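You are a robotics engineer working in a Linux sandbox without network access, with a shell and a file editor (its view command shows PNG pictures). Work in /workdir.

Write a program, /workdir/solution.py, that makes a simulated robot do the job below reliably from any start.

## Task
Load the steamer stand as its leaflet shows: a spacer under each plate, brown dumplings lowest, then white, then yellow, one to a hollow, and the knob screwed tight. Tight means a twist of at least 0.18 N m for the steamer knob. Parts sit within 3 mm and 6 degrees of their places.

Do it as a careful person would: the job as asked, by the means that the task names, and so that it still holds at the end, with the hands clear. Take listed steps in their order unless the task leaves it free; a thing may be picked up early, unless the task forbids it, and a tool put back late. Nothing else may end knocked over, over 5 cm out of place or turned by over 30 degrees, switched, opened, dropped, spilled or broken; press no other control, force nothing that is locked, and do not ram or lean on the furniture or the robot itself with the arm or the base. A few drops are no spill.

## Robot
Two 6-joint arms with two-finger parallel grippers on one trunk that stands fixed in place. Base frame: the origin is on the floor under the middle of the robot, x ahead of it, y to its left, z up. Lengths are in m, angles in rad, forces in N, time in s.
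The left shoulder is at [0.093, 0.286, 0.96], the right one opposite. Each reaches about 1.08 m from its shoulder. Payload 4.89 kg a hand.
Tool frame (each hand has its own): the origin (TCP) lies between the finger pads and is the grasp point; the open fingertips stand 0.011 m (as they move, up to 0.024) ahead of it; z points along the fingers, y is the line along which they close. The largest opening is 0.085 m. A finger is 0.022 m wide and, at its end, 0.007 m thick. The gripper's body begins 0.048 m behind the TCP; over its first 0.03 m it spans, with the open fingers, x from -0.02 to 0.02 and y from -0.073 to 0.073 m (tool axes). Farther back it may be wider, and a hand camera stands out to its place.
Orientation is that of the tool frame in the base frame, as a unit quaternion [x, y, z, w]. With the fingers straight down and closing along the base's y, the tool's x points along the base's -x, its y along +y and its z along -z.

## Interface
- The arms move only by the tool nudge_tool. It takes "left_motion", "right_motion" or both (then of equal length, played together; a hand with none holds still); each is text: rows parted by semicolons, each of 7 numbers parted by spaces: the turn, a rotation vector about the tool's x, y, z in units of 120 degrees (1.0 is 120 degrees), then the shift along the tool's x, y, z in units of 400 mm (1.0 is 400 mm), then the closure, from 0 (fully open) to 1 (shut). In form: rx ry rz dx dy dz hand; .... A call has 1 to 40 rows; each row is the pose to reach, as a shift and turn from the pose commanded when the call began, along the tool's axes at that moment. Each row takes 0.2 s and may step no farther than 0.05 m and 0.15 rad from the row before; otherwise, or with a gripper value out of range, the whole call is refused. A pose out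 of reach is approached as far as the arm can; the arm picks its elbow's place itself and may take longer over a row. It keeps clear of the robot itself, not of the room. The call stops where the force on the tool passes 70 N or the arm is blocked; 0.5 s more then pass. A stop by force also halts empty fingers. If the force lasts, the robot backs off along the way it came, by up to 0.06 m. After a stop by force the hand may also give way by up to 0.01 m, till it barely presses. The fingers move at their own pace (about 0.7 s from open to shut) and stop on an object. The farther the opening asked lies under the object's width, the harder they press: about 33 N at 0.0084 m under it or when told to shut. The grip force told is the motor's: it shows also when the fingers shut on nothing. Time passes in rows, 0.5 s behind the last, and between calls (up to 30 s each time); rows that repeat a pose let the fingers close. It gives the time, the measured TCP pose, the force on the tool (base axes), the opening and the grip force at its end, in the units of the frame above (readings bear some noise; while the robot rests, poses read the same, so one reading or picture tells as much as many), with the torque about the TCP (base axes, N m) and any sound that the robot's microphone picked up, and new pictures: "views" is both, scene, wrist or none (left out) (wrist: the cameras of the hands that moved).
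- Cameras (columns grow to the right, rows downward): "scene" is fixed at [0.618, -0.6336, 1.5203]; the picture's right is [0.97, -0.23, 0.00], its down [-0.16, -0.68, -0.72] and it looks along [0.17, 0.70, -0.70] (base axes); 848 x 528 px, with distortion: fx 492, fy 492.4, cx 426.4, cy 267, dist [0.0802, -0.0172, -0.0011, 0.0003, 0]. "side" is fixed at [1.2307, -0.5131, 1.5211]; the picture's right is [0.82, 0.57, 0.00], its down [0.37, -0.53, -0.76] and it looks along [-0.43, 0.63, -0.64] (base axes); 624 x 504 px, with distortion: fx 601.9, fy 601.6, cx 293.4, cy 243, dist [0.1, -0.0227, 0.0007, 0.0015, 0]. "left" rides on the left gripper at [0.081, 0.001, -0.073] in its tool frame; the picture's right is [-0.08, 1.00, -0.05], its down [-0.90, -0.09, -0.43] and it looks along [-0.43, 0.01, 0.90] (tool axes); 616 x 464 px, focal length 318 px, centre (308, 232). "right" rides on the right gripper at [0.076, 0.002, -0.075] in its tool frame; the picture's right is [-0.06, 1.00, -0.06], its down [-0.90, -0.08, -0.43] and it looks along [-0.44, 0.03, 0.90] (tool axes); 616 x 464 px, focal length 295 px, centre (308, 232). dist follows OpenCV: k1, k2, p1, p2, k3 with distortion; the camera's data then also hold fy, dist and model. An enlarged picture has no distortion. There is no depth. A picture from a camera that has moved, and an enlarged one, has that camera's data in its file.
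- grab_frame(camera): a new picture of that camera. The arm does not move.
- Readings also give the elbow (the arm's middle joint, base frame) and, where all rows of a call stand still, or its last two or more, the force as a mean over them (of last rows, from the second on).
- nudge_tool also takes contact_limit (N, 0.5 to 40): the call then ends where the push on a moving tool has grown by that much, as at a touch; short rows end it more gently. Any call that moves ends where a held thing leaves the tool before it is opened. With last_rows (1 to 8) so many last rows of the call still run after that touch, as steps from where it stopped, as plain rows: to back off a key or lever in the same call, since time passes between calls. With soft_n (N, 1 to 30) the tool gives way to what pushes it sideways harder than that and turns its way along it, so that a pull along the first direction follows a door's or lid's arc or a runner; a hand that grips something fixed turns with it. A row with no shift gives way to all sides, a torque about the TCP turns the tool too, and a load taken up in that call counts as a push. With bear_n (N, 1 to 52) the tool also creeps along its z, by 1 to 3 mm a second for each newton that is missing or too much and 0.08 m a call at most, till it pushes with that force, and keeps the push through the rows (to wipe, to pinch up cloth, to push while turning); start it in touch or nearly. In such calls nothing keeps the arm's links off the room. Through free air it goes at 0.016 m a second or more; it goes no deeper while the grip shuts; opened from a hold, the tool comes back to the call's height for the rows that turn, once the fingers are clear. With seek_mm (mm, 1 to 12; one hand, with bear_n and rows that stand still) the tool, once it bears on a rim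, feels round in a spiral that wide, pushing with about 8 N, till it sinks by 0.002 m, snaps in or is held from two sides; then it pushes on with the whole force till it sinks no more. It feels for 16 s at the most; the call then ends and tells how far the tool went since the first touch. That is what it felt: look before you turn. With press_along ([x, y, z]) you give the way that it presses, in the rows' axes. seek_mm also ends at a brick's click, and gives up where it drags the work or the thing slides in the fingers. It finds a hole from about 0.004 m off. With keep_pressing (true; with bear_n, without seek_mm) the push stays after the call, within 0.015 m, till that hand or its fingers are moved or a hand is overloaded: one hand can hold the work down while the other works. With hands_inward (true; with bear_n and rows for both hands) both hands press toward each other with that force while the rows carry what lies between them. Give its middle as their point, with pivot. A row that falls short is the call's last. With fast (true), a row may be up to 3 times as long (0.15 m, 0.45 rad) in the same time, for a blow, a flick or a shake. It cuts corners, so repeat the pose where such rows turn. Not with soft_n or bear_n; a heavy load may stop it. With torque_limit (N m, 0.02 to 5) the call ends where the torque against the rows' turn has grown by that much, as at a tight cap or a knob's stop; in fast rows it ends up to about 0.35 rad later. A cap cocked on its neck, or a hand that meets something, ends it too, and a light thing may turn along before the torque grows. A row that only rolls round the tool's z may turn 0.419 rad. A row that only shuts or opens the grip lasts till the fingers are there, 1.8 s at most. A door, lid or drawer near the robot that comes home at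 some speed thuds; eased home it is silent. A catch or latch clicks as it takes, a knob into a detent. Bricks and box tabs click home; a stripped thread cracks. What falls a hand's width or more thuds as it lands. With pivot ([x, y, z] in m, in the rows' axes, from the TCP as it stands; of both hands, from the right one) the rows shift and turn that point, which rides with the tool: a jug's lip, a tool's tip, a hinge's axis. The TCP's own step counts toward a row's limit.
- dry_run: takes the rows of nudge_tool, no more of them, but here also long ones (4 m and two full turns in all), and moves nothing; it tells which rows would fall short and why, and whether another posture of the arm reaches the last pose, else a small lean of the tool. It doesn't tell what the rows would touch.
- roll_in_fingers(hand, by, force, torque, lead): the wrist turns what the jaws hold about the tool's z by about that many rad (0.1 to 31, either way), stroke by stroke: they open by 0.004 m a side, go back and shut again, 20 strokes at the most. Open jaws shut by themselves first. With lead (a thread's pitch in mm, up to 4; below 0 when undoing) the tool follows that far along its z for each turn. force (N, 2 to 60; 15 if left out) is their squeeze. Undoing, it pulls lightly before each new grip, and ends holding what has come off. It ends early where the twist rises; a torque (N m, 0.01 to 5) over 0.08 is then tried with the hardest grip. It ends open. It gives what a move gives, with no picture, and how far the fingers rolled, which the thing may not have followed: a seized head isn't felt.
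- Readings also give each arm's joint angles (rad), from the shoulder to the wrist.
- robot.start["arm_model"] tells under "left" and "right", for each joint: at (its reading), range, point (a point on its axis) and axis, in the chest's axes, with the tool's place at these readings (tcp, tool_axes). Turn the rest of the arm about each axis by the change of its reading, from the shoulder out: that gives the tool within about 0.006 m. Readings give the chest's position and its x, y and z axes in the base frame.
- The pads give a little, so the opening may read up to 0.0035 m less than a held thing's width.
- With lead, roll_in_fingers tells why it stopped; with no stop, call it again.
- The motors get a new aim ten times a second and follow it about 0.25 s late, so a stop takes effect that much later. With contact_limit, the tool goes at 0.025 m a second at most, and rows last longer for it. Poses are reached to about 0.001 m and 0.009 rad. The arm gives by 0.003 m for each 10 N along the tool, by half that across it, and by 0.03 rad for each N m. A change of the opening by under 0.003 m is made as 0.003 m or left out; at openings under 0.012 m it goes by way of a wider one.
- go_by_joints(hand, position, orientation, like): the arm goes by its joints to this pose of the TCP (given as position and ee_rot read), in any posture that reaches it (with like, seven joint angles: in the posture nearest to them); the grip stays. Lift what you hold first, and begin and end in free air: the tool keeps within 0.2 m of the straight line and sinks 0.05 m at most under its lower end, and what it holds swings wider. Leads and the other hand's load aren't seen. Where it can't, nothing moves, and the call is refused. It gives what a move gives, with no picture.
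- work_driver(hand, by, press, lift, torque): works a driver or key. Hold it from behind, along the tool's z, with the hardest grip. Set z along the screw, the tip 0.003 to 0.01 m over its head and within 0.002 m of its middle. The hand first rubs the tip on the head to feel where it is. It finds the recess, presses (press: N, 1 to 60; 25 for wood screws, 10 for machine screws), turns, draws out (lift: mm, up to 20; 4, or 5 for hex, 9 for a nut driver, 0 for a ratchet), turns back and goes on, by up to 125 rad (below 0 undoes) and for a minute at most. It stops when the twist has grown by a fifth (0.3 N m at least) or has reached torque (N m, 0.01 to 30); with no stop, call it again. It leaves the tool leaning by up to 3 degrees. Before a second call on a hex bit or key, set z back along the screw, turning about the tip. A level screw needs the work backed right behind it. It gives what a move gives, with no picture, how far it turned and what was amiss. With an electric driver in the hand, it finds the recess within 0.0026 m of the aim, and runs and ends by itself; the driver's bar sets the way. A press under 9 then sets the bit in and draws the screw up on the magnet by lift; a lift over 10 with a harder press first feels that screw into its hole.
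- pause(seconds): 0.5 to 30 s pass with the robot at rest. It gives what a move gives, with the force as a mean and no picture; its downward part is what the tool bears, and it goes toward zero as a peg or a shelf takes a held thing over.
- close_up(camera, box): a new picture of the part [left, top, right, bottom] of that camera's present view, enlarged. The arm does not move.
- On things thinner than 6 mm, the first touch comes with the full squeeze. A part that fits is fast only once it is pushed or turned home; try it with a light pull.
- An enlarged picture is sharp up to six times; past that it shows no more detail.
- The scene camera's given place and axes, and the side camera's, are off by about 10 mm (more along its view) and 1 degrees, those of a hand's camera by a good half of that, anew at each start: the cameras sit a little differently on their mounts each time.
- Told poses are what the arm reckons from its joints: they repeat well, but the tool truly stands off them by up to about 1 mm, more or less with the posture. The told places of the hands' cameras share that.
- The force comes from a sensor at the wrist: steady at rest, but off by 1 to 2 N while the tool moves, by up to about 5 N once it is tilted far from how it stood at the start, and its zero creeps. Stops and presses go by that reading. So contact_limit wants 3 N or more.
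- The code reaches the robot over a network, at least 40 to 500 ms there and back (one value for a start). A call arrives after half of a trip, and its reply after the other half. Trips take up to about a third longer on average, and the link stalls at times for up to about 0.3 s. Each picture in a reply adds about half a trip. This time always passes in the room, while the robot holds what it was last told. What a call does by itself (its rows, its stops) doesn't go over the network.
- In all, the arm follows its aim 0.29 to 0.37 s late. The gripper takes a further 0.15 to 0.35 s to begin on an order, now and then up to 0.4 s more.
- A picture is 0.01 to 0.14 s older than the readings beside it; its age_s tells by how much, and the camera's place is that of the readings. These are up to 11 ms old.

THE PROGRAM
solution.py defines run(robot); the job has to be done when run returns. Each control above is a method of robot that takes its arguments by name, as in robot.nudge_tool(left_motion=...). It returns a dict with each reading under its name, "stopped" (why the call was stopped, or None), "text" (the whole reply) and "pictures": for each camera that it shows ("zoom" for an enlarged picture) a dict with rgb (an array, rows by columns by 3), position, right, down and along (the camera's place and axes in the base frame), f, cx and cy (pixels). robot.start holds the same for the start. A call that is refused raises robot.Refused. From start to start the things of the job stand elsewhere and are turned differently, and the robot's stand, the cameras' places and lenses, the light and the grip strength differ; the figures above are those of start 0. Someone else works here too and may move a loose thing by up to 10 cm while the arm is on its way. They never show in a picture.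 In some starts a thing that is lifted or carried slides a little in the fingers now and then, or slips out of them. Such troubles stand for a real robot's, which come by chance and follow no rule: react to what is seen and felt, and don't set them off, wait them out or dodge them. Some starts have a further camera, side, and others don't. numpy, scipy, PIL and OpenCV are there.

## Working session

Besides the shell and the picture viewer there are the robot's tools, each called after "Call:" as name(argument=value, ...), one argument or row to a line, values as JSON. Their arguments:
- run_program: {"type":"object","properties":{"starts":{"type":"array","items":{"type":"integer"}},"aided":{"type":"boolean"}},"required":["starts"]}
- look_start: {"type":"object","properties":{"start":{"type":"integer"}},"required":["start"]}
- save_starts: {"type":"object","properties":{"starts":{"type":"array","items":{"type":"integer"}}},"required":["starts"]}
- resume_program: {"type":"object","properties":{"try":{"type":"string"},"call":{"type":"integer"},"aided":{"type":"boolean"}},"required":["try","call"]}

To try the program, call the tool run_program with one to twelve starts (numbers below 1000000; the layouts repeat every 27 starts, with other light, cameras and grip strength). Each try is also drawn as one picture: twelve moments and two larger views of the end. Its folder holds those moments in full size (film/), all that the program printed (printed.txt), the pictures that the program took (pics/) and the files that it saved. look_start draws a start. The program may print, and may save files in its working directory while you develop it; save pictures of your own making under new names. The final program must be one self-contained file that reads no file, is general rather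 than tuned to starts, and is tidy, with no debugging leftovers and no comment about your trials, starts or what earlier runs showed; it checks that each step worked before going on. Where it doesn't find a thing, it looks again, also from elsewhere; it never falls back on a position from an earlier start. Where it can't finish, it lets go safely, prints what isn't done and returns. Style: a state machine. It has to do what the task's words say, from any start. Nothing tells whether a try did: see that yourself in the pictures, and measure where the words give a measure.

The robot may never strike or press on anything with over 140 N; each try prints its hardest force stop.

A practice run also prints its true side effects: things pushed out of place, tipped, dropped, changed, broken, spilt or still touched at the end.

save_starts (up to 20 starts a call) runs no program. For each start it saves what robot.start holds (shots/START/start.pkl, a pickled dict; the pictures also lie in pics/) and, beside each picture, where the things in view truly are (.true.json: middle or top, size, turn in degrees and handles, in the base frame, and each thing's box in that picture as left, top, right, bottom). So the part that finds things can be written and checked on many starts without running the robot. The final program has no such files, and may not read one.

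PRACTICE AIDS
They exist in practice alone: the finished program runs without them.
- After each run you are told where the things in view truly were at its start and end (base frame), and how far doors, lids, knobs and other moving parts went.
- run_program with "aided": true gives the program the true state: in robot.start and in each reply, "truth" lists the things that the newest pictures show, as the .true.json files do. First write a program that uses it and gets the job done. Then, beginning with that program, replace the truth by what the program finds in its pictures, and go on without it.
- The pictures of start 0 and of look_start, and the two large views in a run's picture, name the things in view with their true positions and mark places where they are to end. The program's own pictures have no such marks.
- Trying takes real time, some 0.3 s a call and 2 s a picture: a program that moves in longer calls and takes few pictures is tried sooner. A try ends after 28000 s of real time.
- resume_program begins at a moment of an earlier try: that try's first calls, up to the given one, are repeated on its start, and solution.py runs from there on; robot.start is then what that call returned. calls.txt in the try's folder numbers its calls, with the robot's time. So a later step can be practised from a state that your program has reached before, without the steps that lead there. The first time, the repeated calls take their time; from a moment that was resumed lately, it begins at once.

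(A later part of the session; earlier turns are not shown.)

```bash
cd /workdir/runs; for s in 15 17 24 7; do echo == $s; grep -E '^   #|!!|^   (left|right) ' 011_start$s/log.txt | cut -c1-130; done; grep -A22 'left plate' 011_start24/log.txt | cut -c1-150;  tail -22 011_start7/log.txt | cut -c1-150; tail -18 011_start15/log.txt | cut -c1-150
```

```text
== 15
   left stand [0.934 0.034 0.842] att [-20.  28.   0.] aside [ 0.8   -0.03   0.748] cpu 3.0
   right spacer [ 0.644 -0.183  0.76 ] att [10. 38.  0.] load cpu 2.9
   left plate [0.718 0.354 0.763] att [ 7. 38.  0.] load cpu 0.3
   right brown dumpling [ 0.852 -0.186  0.763] att [-0.  8.  0.] load cpu 2.3
   right brown dumpling [ 0.871 -0.368  0.763] att [-75.   8.   0.] load cpu 2.1
   right brown dumpling [ 0.805 -0.306  0.763] att [-105.    8.    0.] load cpu 1.7
   right brown dumpling [ 0.778 -0.21   0.763] att [-45.   8.   0.] load cpu 0.7
   #156 nudge_tool t=270.2: stopped in row 4 (right hand): the held thing left the tool
   right spacer [ 1.091 -0.262  0.76 ] att [-0. 38.  0.] load cpu 0.2
   left plate [0.74  0.174 0.763] att [-1. 38.  0.] load cpu 0.2
   right white dumpling [ 0.803 -0.353  0.768] att [15.  8.  0.] load cpu 1.7
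   right white dumpling [ 0.856 -0.25   0.768] att [-0. -0.  0.] load cpu 1.7
   right white dumpling [ 0.785 -0.259  0.768] att [-0. -8.  0.] load cpu 1.0
   right white dumpling [ 0.922 -0.14   0.768] att [15. -0.  0.] load cpu 0.4
   right spacer [ 0.886 -0.081  0.76 ] att [-70. -28.   0.] aside [ 0.695 -0.165  0.748] cpu 0.6
   #291 nudge_tool t=472.1: stopped in row 9 (right hand): the force on the tool changed by as much as was asked
   right spacer [ 0.695 -0.165  0.76 ] att [12. 38.  0.] load cpu 0.2
   left plate [0.878 0.275 0.763] att [ 2. 38.  0.] load cpu 0.1
   #323 nudge_tool t=519.9: heard: thud | stopped in row 6 (left hand): the held thing left the tool
  !! Setback('the left arm did not arrive (stopped in row 6 (left hand): the held thing left the tool; the commanded pose is now t
== 17
   left stand [0.853 0.047 0.852] att [-20.  15.   0.] aside [0.755 0.045 0.749] cpu 3.1
  !! Setback('the stand is not where it was')
   left stand [0.774 0.075 0.852] att [-20.  -0.   0.] aside [0.755 0.045 0.749] cpu 3.3
   right spacer [ 0.675 -0.264  0.762] att [-0. 38.  0.] load cpu 3.1
   left plate [0.715 0.444 0.766] att [16. 38.  0.] load cpu 0.3
   #102 nudge_tool t=199.7: stopped in row 8 (left hand): the force on the tool changed by as much as was asked
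  !! Setback("the plate did not go down (stopped in row 8 (left hand): the force on the tool changed by as much as was asked; the 
== 24
   right stand [ 0.857 -0.073  0.829] att [10. -0.  0.] aside [ 0.725 -0.15   0.735] cpu 2.2
   right spacer [ 0.74  -0.047  0.746] att [20. 38.  0.] load cpu 2.1
   left plate [0.699 0.404 0.749] att [15. 38.  0.] load cpu 0.3
   #85 nudge_tool t=148.6: stopped in row 9 (left hand): the force on the tool changed by as much as was asked
  !! Setback("the plate did not go down (stopped in row 9 (left hand): the force on the tool changed by as much as was asked; the 
== 7
   left stand [0.962 0.091 0.831] att [-10.  28.   0.] aside [0.725 0.075 0.739] cpu 1.5
   right spacer [ 0.626 -0.186  0.751] att [10. 38.  0.] load cpu 1.9
   left plate [0.723 0.454 0.753] att [11. 38.  0.] load cpu 0.3
   right brown dumpling [ 0.832 -0.198  0.753] att [-15.   8.   0.] load cpu 3.3
   right brown dumpling [ 0.879 -0.236  0.753] att [-0.  8.  0.] load cpu 2.7
   right brown dumpling [ 0.741 -0.254  0.753] att [-0. -8.  0.] load cpu 1.9
   right brown dumpling [ 0.754 -0.144  0.753] att [-30.  -8.   0.] load cpu 1.4
   #156 nudge_tool t=323.0: stopped in row 1 (right hand): the held thing left the tool
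  !! Setback('the brown dumpling is not seen in the fingers')
   left plate [0.699 0.404 0.749] att [15. 38.  0.] load cpu 0.3
APPROACH  #70 t=120.7
  fit34 plate q=0.66 at [0.6996 0.4038 0.7493] moved [1.  0.1 0. ] tilt 0.0 truth: d=[ 0.6 -0.2 -0.7] tilt=0
GRASP  #74 t=132.7
  fit35 plate q=0.64 at [0.6991 0.4037 0.7499] moved [-0.5 -0.1  0.6] tilt 0.0 truth: d=[ 0.1 -0.3 -0.1] tilt=0
  fit36 plate q=0.59 at [0.6987 0.4039 0.7798] moved [-0.1  0.   0.3] tilt 0.0 truth: d=[ 0.7 -0.1 -0.2] tilt=0
   gap 21.6 squeeze 34.7 force [-0.2 -0.6 -0.5] att [14.8 37.8  0.1]
CARRY  #80 t=139.3
  fit37 plate q=0.58 at [ 0.7212 -0.1504  0.9457] moved [-0.2  0.   0.5] tilt 0.4 truth: d=[ 0.2 -0.4  0.7] tilt=0
   gap 21.6 squeeze 34.8 force [-0.2  0.2 -0.2] att [-35.1  38.2   0.2]
LOWER  #84 t=146.2
   #85 nudge_tool t=148.6: stopped in row 9 (left hand): the force on the tool changed by as much as was asked
  !! Setback("the plate did not go down (stopped in row 9 (left hand): the force on the tool changed by as much as was asked; the commanded pose now l
RECOVER  #85 t=148.6
WITHDRAW  #85 t=148.6
  fit55 brown  q=0.73 at [0.7235 0.1179 0.8376] moved [-0.1 -0.1 -0.2] tilt 0.2 truth: d=[ 0.5 -0.1  0.6] tilt=0
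   gap 31.2 squeeze 1.5 force [0.5 0.9 0.6] att [46.1 -8.  -0.2]
LOWER  #144 t=298.9
   gap 31.2 squeeze 1.9 force [0.6 0.3 0.3] att [46.1 -8.  -0.2]
RELEASE  #145 t=301.9
INSPECT  #147 t=305.3
  fit56 stand+5 q=0.55 at [0.7251 0.076  0.831 ] moved [-0.1  0.2 -0. ] tilt 0.0 truth: d=[ 0.1 -0.  -0. ] tilt=0
  fit57 brown  q=0.88 at [0.7232 0.118  0.7881] moved [-0.9 -0.1  0.5] tilt 8.4 truth: d=[ 0.2 -0.   1.1] tilt=0
PLAN  #149 t=305.3
   right brown dumpling [ 0.754 -0.144  0.753] att [-30.  -8.   0.] load cpu 1.4
APPROACH  #149 t=305.3
  fit58 brown  q=0.85 at [ 0.7547 -0.1449  0.7535] moved [ 0.4 -0.8  0. ] tilt 0.0 truth: d=[ 0.7 -0.9 -0.5] tilt=0
GRASP  #152 t=314.6
  fit59 brown  q=0.89 at [ 0.7544 -0.1444  0.7546] moved [-0.3  0.5  1.2] tilt 0.0 truth: d=[ 0.4 -0.4  0.6] tilt=0
   #156 nudge_tool t=323.0: stopped in row 1 (right hand): the held thing left the tool
  fit60 brown  q=0.25 at [ 0.7545 -0.145   0.7852] moved [-0.2 -0.4  0. ] tilt 0.5 truth: d=[ 0.5 -0.  31.2] tilt=0
   gap 31.6 squeeze 0.0 force [0.7 0.5 0. ] att [-30.1  -8.1   0.1]
CARRY  #159 t=325.1
  fit61 brown  q=0.16 at [0.7672 0.077  0.837 ] moved [-0. -0. -0.] tilt 0.2 
  !! Setback('the brown dumpling is not seen in the fingers')
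RECOVER  #162 t=330.5
WITHDRAW  #162 t=330.5
   gap 19.2 squeeze 21.9 force [-1.2 -1.8  0.3] att [12.5 38.1 -0.2]
RELEASE  #307 t=495.9
INSPECT  #309 t=498.7
  fit108 stand+13 q=0.49 at [ 0.7993 -0.0302  0.8417] moved [-0.4  0.5 -0. ] tilt 0.0 truth: d=[-0.7 -0.2 -0.3] tilt=0
  fit109 spacer q=0.64 at [ 0.7993 -0.0309  0.8786] moved [ 0.1 -0.7  0.5] tilt 0.8 truth: d=[-0.7  0.1  0.6] tilt=0
PLAN  #311 t=498.7
   left plate [0.878 0.275 0.763] att [ 2. 38.  0.] load cpu 0.1
APPROACH  #311 t=498.7
  fit110 plate q=0.72 at [0.879  0.2749 0.7629] moved [0.5 0.2 0. ] tilt 0.0 truth: d=[ 1.  -0.1 -0.1] tilt=0
GRASP  #315 t=510.6
  fit111 plate q=0.66 at [0.8787 0.2748 0.7632] moved [-0.3 -0.1  0.4] tilt 0.0 truth: d=[ 0.7 -0.2  0.2] tilt=0
  fit112 plate q=0.61 at [0.8776 0.2747 0.7925] moved [-0.3 -0.1 -0.9] tilt 0.2 truth: d=[-0.4 -0.3  0.5] tilt=0
   gap 20.6 squeeze 21.5 force [0.2 2.  1.5] att [ 2. 38. -0.]
CARRY  #322 t=518.1
   #323 nudge_tool t=519.9: heard: thud | stopped in row 6 (left hand): the held thing left the tool
  !! Setback('the left arm did not arrive (stopped in row 6 (left hand): the held thing left the tool; the commanded pose is now the measured one)')
RECOVER  #323 t=519.9
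WITHDRAW  #323 t=519.9
```

View /workdir/runs/011_start15/film.png

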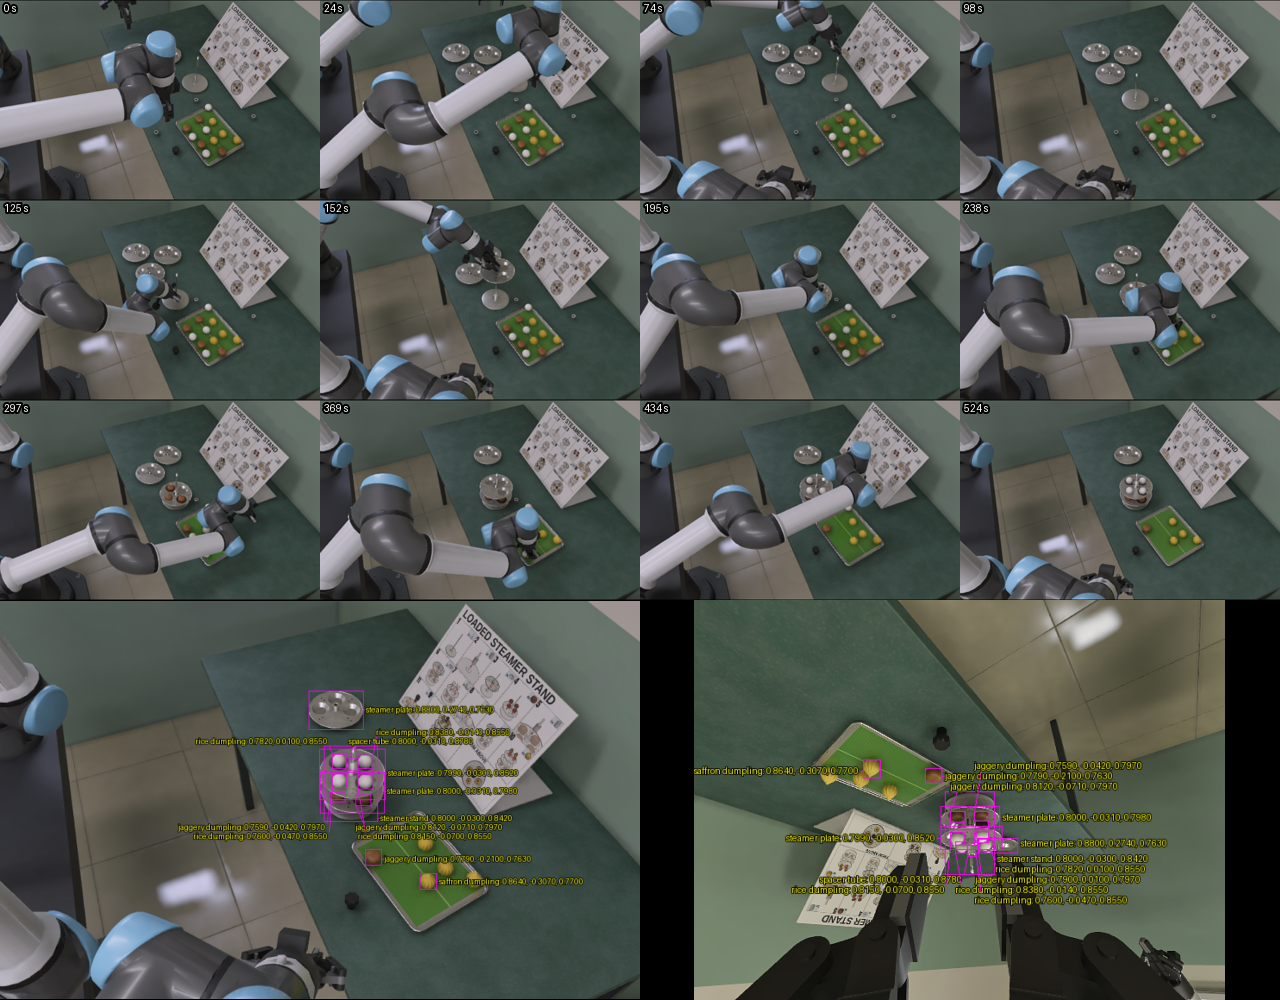

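```bash
cd /workdir/dev && ls && wc -l src/*.py hook*.py && cat build.sh && cat src/10_arm.py
```

```text
build.sh
cache
cal006.pkl
cal006j.pkl
cal1.py
cal2.py
cal3.py
common.py
e1.py
e2.py
e3.py
e4.py
e5.py
e6.py
ed.py
geo.py
hook.py
hook2.py
lib0.py
show.py
src
t1.py
t2.py
t3.py
t4.py
t5.py
t6.py
t7.py
tape.py
tp.py
  380 src/10_arm.py
  146 src/15_shapes.py
  155 src/20_cal.py
  168 src/30_fit.py
  193 src/40_over.py
  206 src/50_plan.py
  235 src/60_job.py
   23 hook.py
   46 hook2.py
 1552 total
#!/bin/bash
cd /workdir/dev
if [ "$1" = final ]; then cat src/*.py > ../solution.py; else cat src/*.py hook.py hook2.py "$@" > ../solution.py; fi
python -m py_compile ../solution.py && wc -l ../solution.py
"""Loads the steamer stand: spacer, plate and four dumplings, three times over, then the knob.

Lengths are in metres and angles in radians unless a name says otherwise.
"""
import dataclasses
import enum
import functools
import itertools

import cv2
import numpy as np
from scipy import ndimage
from scipy.spatial.distance import cdist
from scipy.spatial.transform import Rotation

MM = 0.001
DEG = np.pi / 180
UP = np.array([0.0, 0.0, 1.0])


class Setback(Exception):
    """A step did not work out, but may be tried again."""


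class GiveUp(Exception):
    """The job cannot be finished."""


# ---------------------------------------------------------------- geometry

def norm(v):
    return np.sqrt(np.einsum("...i,...i", v, v))


def unit(v):
    return v / np.maximum(norm(v), 1e-12)[..., None]


def cross(a, b):
    return a[..., [1, 2, 0]] * b[..., [2, 0, 1]] - a[..., [2, 0, 1]] * b[..., [1, 2, 0]]


def level(v):
    return v * (1, 1, 0)


def wrap(angle, period=2 * np.pi):
    return (angle + period / 2) % period - period / 2


def heading(angle):
    return np.stack([np.cos(angle), np.sin(angle), np.zeros_like(angle)], -1)


def bearing(v):
    return np.arctan2(v[..., 1], v[..., 0])


def turn(vector):
    return Rotation.from_rotvec(vector).as_matrix()


def angle_between(a, b):
    return np.arccos(np.clip(a @ b, -1, 1))


def swing(a, b):
    """The shortest rotation that takes direction a to direction b."""
    axis = cross(a, b)
    if norm(axis) < 1e-9:
        axis = cross(a, np.eye(3)[np.argmin(np.abs(a))])
    return turn(unit(axis) * angle_between(a, b))


def attitude(yaw, lean=0.0, roll=0.0):
    """Tool axes: the fingers point down and, by lean, toward yaw; the camera is behind them."""
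    (cy, cl, cr), (sy, sl, sr) = np.cos([yaw, lean, roll]), np.sin([yaw, lean, roll])
    return (np.array([[cy, -sy, 0], [sy, cy, 0], [0, 0, 1]])
            @ np.array([[cl, 0, -sl], [0, 1, 0], [sl, 0, cl]])
            @ np.array([[-1, 0, 0], [0, cr, sr], [0, sr, -cr]]))


def attitude_angles(axes):
    return np.array([bearing(-axes[:, 0]), np.arcsin(np.clip(-axes[2, 0], -1, 1)),
                     np.arctan2(axes[2, 1], -axes[2, 2])])


def apply_homography(matrix, points):
    mapped = points @ matrix[:, :2].T + matrix[:, 2]
    return mapped[..., :2] / mapped[..., 2:]


class Pose:
    """A place and three axes."""

    def __init__(self, at, axes=np.eye(3)):
        self.at, self.axes = np.array(at, float), np.array(axes, float)

    def __matmul__(self, other):
        return Pose(self.at + self.axes @ other.at, self.axes @ other.axes)

    def inverse(self):
        return Pose(-self.axes.T @ self.at, self.axes.T)

    def map(self, points):
        return points @ self.axes.T + self.at

    def shifted(self, by):
        return Pose(self.at + by, self.axes)

    def at_height(self, z):
        return self.shifted(UP * (z - self.at[2]))

    def turned(self, rotation, about):
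        return Pose(about + rotation @ (self.at - about), rotation @ self.axes)

    @property
    def axis(self):
        return self.axes[:, 2]

    @property
    def tilt(self):
        return angle_between(self.axis, UP)


# ---------------------------------------------------------------- arms and cameras

FULL_GAP = 0.0852
UPPER_ARM, FOREARM, WRIST_SIDE, WRIST_LINK, TOOL_LENGTH = 0.425, 0.392, 0.1339, 0.1, 0.242
PICTURE_SIZE = np.array([616, 464])


def fingertip(gap):
    """How far the fingertips stand ahead of the TCP at this opening."""
    return np.sqrt(0.0572 ** 2 - (gap / 2 - 0.0064) ** 2) - 0.0333


def finger_boxes(gap):
    """The fingers' pads, backs and links in the tool frame, each by two opposite corners."""
    tip, inner = fingertip(gap), gap / 2
    boxes = np.array([[(-0.011, inner, tip - 0.0375), (0.011, inner + 0.007, tip)],
                      [(-0.011, inner, tip - 0.0375), (0.011, inner + 0.012, tip - 0.008)],
                      [(-0.02, inner, -0.09), (0.02, 0.06 + 0.15 * gap, tip - 0.06)],
                      [(-0.02, inner, tip - 0.06), (0.02, inner + 0.032, tip - 0.0375)]])
    return np.concatenate([boxes, boxes * (1, -1, 1)])


@functools.lru_cache
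def hand_balls(gap):
    """The gripper and its camera as balls in the tool frame: rows of centre and radius."""
    boxes = [(box, 6 * MM, 0) if k % 4 < 2 else (box, 10 * MM, MM) for k, box in enumerate(finger_boxes(gap))]
    boxes += [(((-0.055, -0.018, -0.122), (-0.032, 0.018, -0.083)), 7 * MM, MM),
              (((0.066, -0.021, -0.112), (0.105, 0.021, -0.07)), 10 * MM, 5 * MM),
              (((0.03, -0.021, -0.125), (0.09, 0.021, -0.11)), 10 * MM, 3 * MM)]
    balls = [(0, 0, z, 0.0385 if z > -0.15 else 0.044) for z in np.arange(-0.24, -0.075, 0.01)]
    for (low, high), spacing, radius in boxes:
        balls += itertools.product(*(np.linspace(a, b, int(abs(b - a) / spacing) + 2) for a, b in zip(low, high)),
                                   [radius])
    return np.array(balls)


class Picture:
    """A hand camera's picture. Pixel centres lie at whole numbers."""

    def __init__(self, arm, data):
        self.arm, self.rgb = arm, np.ascontiguousarray(data["rgb"])
        self.focal, self.centre = data["f"], np.array([data["cx"], data["cy"]]) - 0.5
        left, _, right = np.linalg.svd(np.stack([data["right"], data["down"], data["along"]], 1))
        self.told = Pose(data["position"], left @ right)
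        self.told_tool = arm.told_pose()
        self.joints = arm.joint_lines(self.told_tool)
        self.hands = [(hand, hand.told_pose(), hand.gap()) for hand in arm.body.arms]
        self.correct()

    def correct(self):
        """Places the camera by the arm's present calibration."""
        self.pose = self.arm.deviation(self.joints) @ self.told @ self.arm.mount_error

    def project(self, points):
        seen = (points - self.pose.at) @ self.pose.axes
        return self.focal * seen[..., :2] / np.maximum(seen[..., 2:], 1e-3) + self.centre

    def rays(self, pixels):
        flat = (np.asarray(pixels, float) - self.centre) / self.focal
        return flat @ self.pose.axes[:, :2].T + self.pose.axis

    def on_level(self, pixels, z):
        rays = self.rays(pixels)
        return self.pose.at + rays * (z - self.pose.at[2]) / np.minimum(rays[..., 2:], -1e-3)

    def pixels_per_metre(self, point):
        return self.focal / max((point - self.pose.at) @ self.pose.axis, 1e-3)

    def shows(self, points, margin=0):
        pixels = self.project(points)
        return np.all((pixels > margin) & (pixels < np.array(self.rgb.shape[1::-1]) - 1 - margin), -1)

    def homography(self, z, pose=None):
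        """From (x, y) on the level z to pixels."""
        pose = pose or self.pose
        lens = np.array([[self.focal, 0, self.centre[0]], [0, self.focal, self.centre[1]], [0, 0, 1]])
        return lens @ pose.axes.T @ np.column_stack([np.eye(3)[:, :2], UP * z - pose.at])


class Arm:
    """One arm with its gripper and camera. Poses given to it and by it are calibrated ones."""

    def __init__(self, body, name):
        self.body, self.name = body, name
        self.side = 1 if name == "left" else -1
        start = body.robot.start
        self.base = np.array(start["chest position"]) + start["arm_model"][name]["point"][0]
        self.joint_errors, self.mount_error = np.zeros(5), Pose(np.zeros(3))
        self.commanded, self.opening, self.table_colour = self.told_pose(), self.gap(), None
        self.lens = Picture(self, start["pictures"][name])
        self.mount = self.lens.told_tool.inverse() @ self.lens.told

    def reading(self, name):
        return self.body.readings[f"{self.name}_{name}"]

    def gap(self):
        return self.reading("finger_gap")

    def squeeze(self):
        return self.reading("finger_force")

    def force(self):
        return np.array(self.body.readings.get(f"{self.name}_mean force", self.reading("ft_force")))

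    def told_pose(self):
        return Pose(self.reading("position"), Rotation.from_quat(self.reading("ee_rot")).as_matrix())

    def calibrated(self, told):
        return self.deviation(self.joint_lines(told)) @ told

    def pose(self):
        return self.calibrated(self.told_pose())

    def aim(self):
        """The commanded pose; the arm rests within a millimetre of it."""
        return self.calibrated(self.commanded)

    def reckon(self, commanded):
        """Keeps track of the commanded pose, which the readings show only to within the arm's play."""
        miss = commanded.inverse() @ self.told_pose()
        twist = Rotation.from_matrix(miss.axes).as_rotvec()
        share = 0.2 if norm(miss.at) < 2.5 * MM and norm(twist) < 2 * DEG else 1
        self.commanded = commanded @ Pose(share * miss.at, turn(share * twist))

    def azimuth(self, pose):
        offset = pose.at - TOOL_LENGTH * pose.axis - self.base
        return bearing(offset) + self.side * np.arcsin(min(WRIST_SIDE / norm(offset[:2]), 1))

    def joint_lines(self, pose):
        """A point on each of the first five joints' axes, and those axes."""
        outward = heading(self.azimuth(pose))
        across = np.array([-outward[1], outward[0], 0])
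        link = unit(cross(pose.axis, across))
        flange = pose.at - TOOL_LENGTH * pose.axis
        wrist = flange - WRIST_LINK * link + self.side * WRIST_SIDE * across
        span = norm(wrist - self.base)
        rise = np.arctan2(wrist[2] - self.base[2], (wrist - self.base) @ outward) + np.arccos(
            min((span ** 2 + UPPER_ARM ** 2 - FOREARM ** 2) / (2 * span * UPPER_ARM), 1))
        elbow = self.base + UPPER_ARM * (np.cos(rise) * outward + np.sin(rise) * UP)
        return (np.array([self.base, self.base, elbow, wrist, flange]),
                np.array([UP, across, across, across, link]))

    def deviation(self, joint_lines):
        """What the joints' zero errors do to the hand in this posture."""
        points, axes = joint_lines
        return Pose(self.joint_errors @ cross(points, axes), turn(self.joint_errors @ axes))

    def reaches(self, pose, reserve=0.006):
        points, axes = self.joint_lines(pose)
        return (0.25 < norm(points[3] - self.base) < UPPER_ARM + FOREARM - reserve
                and angle_between(-pose.axes[:, 0], axes[4]) < 165 * DEG
                and abs(pose.axis @ axes[1]) < 0.9)

    def within_reach(self, pose):
        """The pose, drawn toward the shoulder as far as the arm needs."""
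        for _ in range(40):
            if norm(self.joint_lines(pose)[0][3] - self.base) < UPPER_ARM + FOREARM - 0.003:
                break
            pose = pose.shifted(0.004 * unit(level(self.base - pose.at)))
        return pose

    def balls(self, pose, gap):
        """The hand, the wrist and the forearm at this pose: rows of centre and radius."""
        hand = hand_balls(round(gap, 3))
        (_, _, elbow, wrist, flange), axes = self.joint_lines(pose)
        corners = elbow, wrist, flange - WRIST_LINK * axes[4], flange
        links = np.concatenate([np.linspace(a, b, 8) for a, b in zip(corners, corners[1:])])
        return np.r_[np.c_[pose.map(hand[:, :3]), hand[:, 3]], np.c_[links, np.full(len(links), 0.075)]]

    def coordinates(self, pose):
        """Place and attitude angles, with the yaw counted within the wrist's range."""
        angles, azimuth = attitude_angles(pose.axes), self.azimuth(pose)
        angles[0] = azimuth + wrap(angles[0] - azimuth)
        return np.r_[pose.at, angles]

    def path(self, waypoints, step, start=None):
        poses, here = [], self.coordinates(start or self.aim())
        for waypoint in waypoints:
            change = self.coordinates(waypoint) - here
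            count = int(np.ceil(max(norm(change[:3]) / step, norm(change[3:]) / 0.13, 1)))
            for i in range(1, count + 1):
                values = here + change * i / count
                poses.append(self.within_reach(Pose(values[:3], attitude(*values[3:]))))
            here = here + change
        return poses

    def commands(self, waypoints, step):
        """The path in the arm's own reckoning."""
        poses = [self.deviation(self.joint_lines(pose)).inverse() @ pose for pose in self.path(waypoints, step)]
        return poses or [self.commanded]

    def rows(self, poses):
        origin, closure = self.commanded.inverse(), np.clip(1 - self.opening / FULL_GAP, 0, 1)
        steps = [origin @ pose for pose in poses]
        return "; ".join(" ".join(f"{value:.6f}" for value in (
            *Rotation.from_matrix(step.axes).as_rotvec() / (120 * DEG), *step.at / 0.4, closure))
            for step in steps)

    def move(self, *waypoints, opening=None, **options):
        """Goes through the waypoints; returns why it stopped short, or None."""
        if opening is not None:
            self.opening = opening
        return self.body.move({self: waypoints}, **options)

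    def set_opening(self, opening):
        self.move(opening=opening)

    def rest(self):
        """Stands still for a moment; returns the mean force on the tool."""
        self.move(settle=3)
        return self.force()

    def picture(self):
        return Picture(self, self.body.robot.grab_frame(camera=self.name)["pictures"][self.name])

    def close_up(self, point, radius):
        """An enlarged picture of the ball of that radius about the point."""
        seen = (self.pose() @ self.mount).inverse().map(point)
        depth = max(seen[2], 0.02)
        half = max(self.lens.focal * radius * norm(seen) / depth ** 2, PICTURE_SIZE[1] / 12)
        half = half * PICTURE_SIZE / PICTURE_SIZE[1]
        if half[1] > 0.45 * PICTURE_SIZE[1]:
            return self.picture()
        middle = np.clip(self.lens.focal * seen[:2] / depth + self.lens.centre, half, PICTURE_SIZE - half)
        box = [int(round(value)) for value in (*middle - half, *middle + half)]
        return Picture(self, self.body.robot.close_up(camera=self.name, box=box)["pictures"]["zoom"])


class Body:
    """The link to the robot, with its newest readings."""

    def __init__(self, robot):
        self.robot, self.readings, self.arms = robot, robot.start, ()
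        self.left, self.right = self.arms = Arm(self, "left"), Arm(self, "right")

    def other(self, arm):
        return self.right if arm is self.left else self.left

    def call(self, control, **arguments):
        self.readings = getattr(self.robot, control)(**arguments)
        return self.readings["stopped"]

    def move(self, waypoints, step=0.04, settle=0, **options):
        """Moves one arm or both; returns why they stopped short, or None."""
        paths = {arm: arm.commands(points, step) for arm, points in waypoints.items()}
        length = max(map(len, paths.values())) + settle
        for first in range(0, length, 40):
            parts = {arm: (path + path[-1:] * length)[first:min(first + 40, length)] for arm, path in paths.items()}
            stopped = self.call("nudge_tool", **options,
                                **{f"{arm.name}_motion": arm.rows(part) for arm, part in parts.items()})
            for arm, part in parts.items():
                arm.reckon(arm.told_pose() if stopped else part[-1])
            if stopped:
                return stopped
        return None
```

```bash
cd /workdir/dev && cat src/15_shapes.py src/30_fit.py
```

```text
# ---------------------------------------------------------------- the things of the job

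class Shape:
    """A solid of revolution about z, given in mm at its nominal size.

    pieces: convex profiles of (radius, height); rings: creases (x, y, z, radius, slopes of the normals of
    the faces that show them, in degrees); detail: how closely real things follow the profiles;
    grips: how high over its foot the fingertips may end, best first; width: across it there;
    tone: its brightness, red over green and green over blue, as logarithms against the table's.
    """
    CELL = 0.25 * MM

    def __init__(self, name, pieces, grips, width, rings=(), detail=0.12, tone=None, soft=False):
        self.name, self.tone, self.soft, self.detail = name, tone, soft, detail * MM
        self.grips, self.width = np.array(grips) * MM, width * MM
        profiles = [np.array(piece) * MM for piece in pieces]
        self.radius, self.height = np.concatenate(profiles).max(0)
        circle = heading(np.linspace(0, 2 * np.pi, 72, endpoint=False))
        self.pieces = [np.concatenate([r * circle + z * UP for r, z in profile]) for profile in profiles]
        self.rings = [((r * circle + (x, y, z)) * MM, np.array(slopes) * DEG) for x, y, z, r, *slopes in rings]
        section = np.zeros((1200, 600), np.uint8)
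        for profile in profiles:
            corners = np.concatenate([profile, profile[::-1] * (-1, 1)]) / self.CELL + (0, 200)
            cv2.fillPoly(section, [np.round(corners).astype(np.int32)], 1)
        self.section = self.CELL * (ndimage.distance_transform_edt(1 - section)
                                    - ndimage.distance_transform_edt(section) + section)

    def likeness(self, logs):
        """How well colours, as logarithms against the table's, match this shape's: from 0 to 1."""
        tone = np.stack([logs.mean(-1), logs[..., 0] - logs[..., 1], logs[..., 1] - logs[..., 2]], -1)
        spread = np.r_[0.4, 0.07 + 0.16 * np.abs(np.subtract(self.tone[1:], (0.16, -0.04)))]
        return np.exp(-0.5 * norm((tone - self.tone) / spread) ** 2)


QUARTERS = heading(np.arange(4) * 90 * DEG)
HOLLOWS = (43.7 * QUARTERS + 3 * UP) * MM
COLLAR_HEIGHT = 12.4 * MM


def tube_end(radius, z, side):
    """The creases of a chamfered tube's upper (side 1) or lower (side -1) end."""
    return [(0, 0, z - side * depth, r, *(side * np.array(slopes))) for depth, r, *slopes in
            ((0.7, radius, 0, 45), (0, radius - 0.7, 45, 90), (0, 5.1, 90), (0.7, 4.4, 90, 135))]


STAND = Shape("stand", [[(67.5, 0), (67.5, 5.5), (15.5, 12.4)], [(4, 12.4), (4, 189.3), (2.6, 190.7)]],
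              grips=[150], width=8, rings=[(0, 0, 5.5, 67.5, 0, 82), (0, 0, 12.4, 15.5, 90), (0, 0, 190.7, 2.6, 45, 90)])
SPACER = Shape("spacer", [[(9.3, 0), (10, 0.7), (10, 23.3), (9.3, 24)]],
               grips=[9], width=20, rings=tube_end(10, 24, 1) + tube_end(10, 0, -1))
PLATE = Shape("plate", [[(77.2, 10.8), (78, 12), (77.2, 13)], [(11, 12.4), (11, 29.3), (10.3, 30)]],
              grips=[14.2], width=22,
              rings=tube_end(11, 30, 1) + [(43.7 * x, 43.7 * y, 12.4, 25.1, 90) for x, y, _ in QUARTERS]
              + [(r * x, r * y, 12.4, 2.3, 90) for r in (50.5, 62.7) for x, y, _ in QUARTERS @ turn(45 * DEG * UP)])
KNOB = Shape("knob", [[(9.5, 0), (9.5, 16)], [(9.5, 16), (14.5, 20.5), (15.6, 24), (15.6, 34), (13.3, 37)]],
             grips=[19, 23], width=31, rings=[(0, 0, 37, 13.3, 40, 90), (0, 0, 0, 4.4, -90)],
             detail=0.35, tone=(-0.5, 0.15, -0.04))
BROWN = Shape("brown dumpling", [[(12, 0), (16.6, 3.3), (17.9, 8), (17.9, 13.5), (16.6, 18), (12.5, 21), (3, 22)]],
              grips=[6.5, 10.8], width=36, detail=0.35, tone=(0.1, 0.47, 0.25), soft=True)
WHITE = Shape("white dumpling", [[(17 * np.cos(a), 14.5 + 17 * np.sin(a)) for a in np.linspace(-58.5, 85, 14) * DEG]],
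              grips=[8.5, 11], width=34, rings=[(0, 0, 0, 8.9, -55, -90)], detail=0.3, tone=(0.8, 0.16, -0.04), soft=True)
YELLOW = Shape("yellow dumpling", [[(14, 0), (16.2, 2), (17.6, 8.5), (17, 14), (14, 20.5), (1.2, 35.5)]],
               grips=[6.5, 10.8], width=35.2, detail=0.45, tone=(0.4, 0.3, 0.6), soft=True)
DUMPLINGS = BROWN, WHITE, YELLOW


class Thing:
    """A shape at a pose; the pose's origin is the middle of its foot."""

    def __init__(self, shape, pose, scale):
        self.shape, self.pose, self.scale = shape, pose, scale

    @property
    def height(self):
        return self.shape.height * self.scale

    @property
    def radius(self):
        return self.shape.radius * self.scale

    @property
    def width(self):
        return self.shape.width * self.scale

    @property
    def extent(self):
        return np.hypot(self.radius, self.height / 2)

    @property
    def middle(self):
        return self.pose.map(UP * self.height / 2)

    @property
    def top(self):
        return self.pose.map(UP * self.height)

    def at_pose(self, pose):
        return Thing(self.shape, pose, self.scale)

    def spins(self, period, step):
        """Its pose, turned about its own axis by each step of the period."""
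        return [self.pose @ Pose(np.zeros(3), turn(spin * UP)) for spin in np.arange(0, period - step / 2, step)]

    def distance(self, points):
        """From its surface to each point; negative inside."""
        local = (points - self.pose.at) @ self.pose.axes / (self.scale * Shape.CELL)
        cells = np.stack([local[..., 2] + 200.5, np.hypot(local[..., 0], local[..., 1]) + 0.5], -1)
        inside = np.clip(cells, 0, np.array(self.shape.section.shape) - 1)
        rows, columns = np.moveaxis(inside.astype(int), -1, 0)
        return self.scale * (self.shape.section[rows, columns] + 0.7 * Shape.CELL * norm(cells - inside))

    def hides(self, points, eye):
        rays, hidden = unit(eye - points), np.zeros(len(points), bool)
        nearest = np.sum((self.middle - points) * rays, 1)
        chord = np.sqrt(np.maximum(self.extent ** 2 - norm(self.middle - points) ** 2 + nearest ** 2, 0))
        levels = (np.array([[0], [self.height]]) - (points - self.pose.at) @ self.pose.axis) / (
            rays @ self.pose.axis + 1e-9)
        enter = np.maximum(np.maximum(nearest - chord, levels.min(0)), MM)
        leave = np.minimum(nearest + chord, levels.max(0))
        through = leave > enter
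        if through.any():
            samples = points[through] + np.linspace(enter[through], leave[through], 32)[..., None] * rays[through]
            hidden[through] = self.distance(samples).min(0) < -0.4 * MM
        return hidden

    def outline(self, picture):
        """Points on the edges that face the camera, and the edges' normals in the picture."""
        points, normals = [], []
        for corners, slopes in [(piece, ()) for piece in self.shape.pieces] + self.shape.rings:
            corners = self.pose.map(corners * self.scale)
            pixels = picture.project(corners)
            hull = cv2.convexHull(pixels.astype(np.float32), returnPoints=False)[:, 0]
            hull = np.append(hull, hull[0])
            sides = np.diff(corners[hull], axis=0)
            run = np.append(0, np.cumsum(norm(sides)))
            count = int(160 * np.sqrt(run[-1])) + 1
            part, side = np.modf(np.interp((np.arange(count) + 0.5) * run[-1] / count, run, np.arange(len(run))))
            side, facing = side.astype(int), np.ones(count, bool)
            edge = corners[hull[side]] + part[:, None] * sides[side]
            for slope in slopes:
                face = np.cos(slope) * unit(edge - corners.mean(0)) + np.sin(slope) * self.pose.axis
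                facing &= np.sum(face * unit(picture.pose.at - edge), 1) > 0.02
            points.append(edge[facing])
            normals.append(unit(np.diff(pixels[hull], axis=0)[side[facing], ::-1] * (1, -1)))
        return np.concatenate(points), np.concatenate(normals)


# ---------------------------------------------------------------- fitting shapes to pictures

def visible(points, picture, things):
    """Which points the picture shows, unhidden by the things and by the fingers."""
    seen = picture.shows(points, 4)
    for arm, told, gap in picture.hands:
        to_tool = arm.calibrated(told).inverse()
        eye = to_tool.map(picture.pose.at)
        cuts = (finger_boxes(gap) - eye)[..., None] / (to_tool.map(points) - eye + 1e-12).T
        enter, leave = cuts.min(1).max(1), cuts.max(1).min(1)
        seen &= ~np.any((enter < leave) & (enter < 0.99) & (leave > 0), 0)
    for thing in things:
        if seen.any():
            seen[seen] = ~thing.hides(points[seen], picture.pose.at)
    return seen


def edge_field(logs):
    """Edges as complex numbers of length up to one, at twice the angle of their normals."""
    smooth = cv2.GaussianBlur(logs, (0, 0), 0.8)
    x, y = (cv2.Sobel(smooth, -1, 1 - k, k, scale=1 / 8) for k in (0, 1))
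    xx, yy, xy = (cv2.transform(product, np.ones((1, 3))) for product in (x * x, y * y, x * y))
    return (xx - yy + 2j * xy) * (1 / (xx + yy + 0.05 ** 2))


@functools.lru_cache(24)
def shrunk_edges(picture, shrink):
    small = cv2.resize(picture.rgb, None, fx=shrink, fy=shrink, interpolation=cv2.INTER_AREA)
    return np.pad(edge_field(log_colours(small)), 1)


def log_colours(rgb):
    return np.log(rgb.astype(np.float32) + 12)


def freedoms(slide=0.0, rise=0.0, tip=0.0, spin=0.0, grow=0.0, axes=np.eye(3)):
    """How far a fit may move things along and about the axes, as rows of shift, turn and growth."""
    rows = np.diag(np.r_[np.ones(2) * slide, rise, np.ones(2) * tip, spin, grow])
    rows[:, :3], rows[:, 3:6] = rows[:, :3] @ axes.T, rows[:, 3:6] @ axes.T
    return rows[norm(rows) > 0]


class Fit:
    """Moves things, as one body, till their outlines lie on the edges in the pictures.

    rows: the freedoms; others: things that may hide them; starts: other poses of the first thing to begin from.
    Afterwards, thing is the first of them as fitted, and quality the share of the outlines that was found.
    """

    def __init__(self, things, pictures, rows, others=(), starts=None):
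        self.pictures, self.rows, self.others = pictures, rows, list(others)
        self.random, self.quality = np.random.default_rng(0), 0.0
        size = max(thing.extent for thing in things)
        sweeps = norm(rows[:, :3]) + size * (norm(rows[:, 3:6]) + rows[:, 6])
        blur, outcomes = min(sweeps.max() / 4, size / 12, 2.5 * MM), []
        for start in starts or [things[0].pose]:
            self.given = [thing.at_pose(start @ things[0].pose.inverse() @ thing.pose) for thing in things]
            self.values = np.zeros(len(rows))
            outcomes.append((self.search(blur, np.inf), self.given, self.values))
        _, self.given, self.values = max(outcomes, key=lambda outcome: outcome[0])
        finest = max(things[0].shape.detail, 0.7 / max((p.pixels_per_metre(things[0].middle) for p in pictures), default=1))
        while blur > 1.5 * finest:
            blur = max(blur / 2.2, finest)
            self.search(blur, 4.5 * blur)
        for reach in (3 * finest, 1.5 * finest):
            self.refine(reach)
        self.things = self.moved()
        self.thing = self.things[0]

    def moved(self):
        change, pivot = self.values @ self.rows, self.given[0].middle
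        return [Thing(thing.shape, thing.pose.turned(turn(change[3:6]), pivot).shifted(change[:3]),
                      thing.scale * (1 + change[6])) for thing in self.given]

    def outlines(self):
        """For each picture: the outline's pixels, its normals, and how the pixels follow the values."""
        things = self.moved()
        for picture in self.pictures:
            points, normals = map(np.concatenate, zip(*(thing.outline(picture) for thing in things)))
            seen = visible(points, picture, things + self.others)
            if seen.sum() >= 12:
                points, pixels = points[seen], picture.project(points[seen])
                flow = (self.rows[:, None, :3] + cross(self.rows[:, None, 3:6], points - things[0].middle)
                        + self.rows[:, None, 6:] * (points - things[0].pose.at))
                slopes = (picture.project(points + 1e-3 * flow) - pixels) / 1e-3
                yield picture, picture.pixels_per_metre(points.mean(0)), pixels, normals[seen], slopes

    def search(self, blur, span):
        """A narrowing random search, which moves the outlines by about span at most, for their best
        agreement with the edges at that blur. Returns this agreement."""
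        views, count = [], len(self.rows)
        stiffness = np.eye(count)
        for picture, density, pixels, normals, slopes in self.outlines():
            shrink = 0.8 ** np.clip(np.round(np.log(blur * density) / np.log(1.25)), 0, 15)
            some = slice(None, None, len(pixels) // 200 + 1)
            views.append((shrunk_edges(picture, shrink), (pixels[some] + 0.5) * shrink + 1,
                          (normals[some] @ (1, -1j)) ** 2, slopes[:, some] * shrink))
            across = np.sum(slopes * normals, 2) / (density * span)
            stiffness += across @ across.T / (len(pixels) * len(self.pictures))
        amounts, directions = np.linalg.eigh(stiffness)
        basis = (directions / np.sqrt(amounts)).T
        trials = self.random.uniform(-1, 1, (min(50 * 2 ** count, 1200), count))
        trials[0] = 0
        for scatter in np.geomspace(0.25, 0.02, 3 + count):
            steps = trials @ basis
            scores = -0.5 * norm(self.values + steps) ** 2
            for field, pixels, normals, slopes in views:
                spots = (pixels + np.tensordot(steps, slopes, 1)).astype(int)
                rows, columns = (np.clip(spots[..., 1 - k], 0, field.shape[k] - 1) for k in (0, 1))
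                scores += (field[rows, columns] @ normals).real
            best = trials[np.argsort(-scores)[:10]]
            trials = np.repeat(best, 16, 0)
            trials = np.where(self.random.random(trials.shape) < 0.3 / count,
                              self.random.uniform(-1, 1, trials.shape),
                              trials + self.random.normal(0, scatter, trials.shape))
            trials = np.concatenate([best, trials])
        self.values = self.values + best[0] @ basis
        return scores.max() / (20 + sum(len(pixels) for _, pixels, _, _ in views))

    def refine(self, reach):
        """Draws the outlines to the nearest edges, to a fraction of a pixel."""
        parts = []
        for picture, density, pixels, normals, slopes in self.outlines():
            offsets, strengths = nearest_edges(picture, pixels, normals, max(reach * density, 1.5))
            noise = norm(np.array([0.5, 0.0004 * picture.focal, self.given[0].shape.detail * density]))
            parts.append((np.sum(slopes * normals, 2).T / noise, offsets / noise, strengths))
        if parts:
            slopes, offsets, strengths = map(np.concatenate, zip(*parts))
            step = np.zeros(len(self.values))
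            for _ in range(6):
                weighted = slopes.T * 0.3 * strengths / (1 + (offsets - slopes @ step) ** 2 / 2)
                step = np.linalg.solve(weighted @ slopes + np.eye(len(step)), weighted @ offsets - self.values)
            self.values = self.values + step
            self.quality = np.mean(strengths / (1 + (offsets - slopes @ step) ** 4 / 16))


def nearest_edges(picture, pixels, normals, reach):
    """How far along each normal the likeliest edge lies, and how clear it is, from 0 to 1."""
    stride = max(reach / 6, 1)
    steps = np.arange(-np.ceil(reach / stride) - 2, np.ceil(reach / stride) + 3) * stride
    smooth = cv2.GaussianBlur(picture.rgb.astype(np.float32) + 12, (0, 0), min(0.5 + reach / 6, 1.5) * stride)
    spots = (pixels[:, None] + steps[:, None] * normals[:, None]).astype(np.float32)
    slope = np.stack([cv2.remap(cv2.Sobel(smooth, -1, 1 - k, k, scale=stride / 8), spots, None, cv2.INTER_LINEAR)
                      for k in (0, 1)], -1) @ (1, 1j) * (normals @ (1, -1j))[:, None, None]
    slope /= cv2.remap(smooth, spots, None, cv2.INTER_LINEAR).mean(1, keepdims=True)
    across, along = norm(slope.real), norm(slope.imag)
    before, peak, after = across[:, :-2], across[:, 1:-1], across[:, 2:]
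    clear = (peak > np.maximum(before, after)) * peak ** 2 / (peak ** 2 + 4 * along[:, 1:-1] ** 2 + 0.02 ** 2)
    best = np.argmax(clear * peak ** 0.25 * np.exp(-0.5 * (steps[1:-1] / reach) ** 2), 1)
    chosen = np.arange(len(pixels)), best
    return (steps[best + 1] + stride * np.clip(peak_offset(before[chosen], peak[chosen], after[chosen]), -1, 1),
            clear[chosen])


def colour_match(thing, pictures, others):
    """How well the pictures show the thing's colour where it should be: from 0 to 1. Bare metal has none."""
    if thing.shape.tone is None:
        return 1.0
    matches = []
    for picture in pictures:
        points = thing.middle + 0.75 * (thing.outline(picture)[0] - thing.middle)
        columns, rows = np.round(picture.project(points[visible(points, picture, others)])).astype(int).T
        if len(rows) > 8:
            logs = log_colours(cv2.blur(picture.rgb, (3, 3))[rows, columns]) - picture.arm.table_colour
            matches.append(np.median(thing.shape.likeness(logs)))
    return np.median(matches) if matches else 0.0
```

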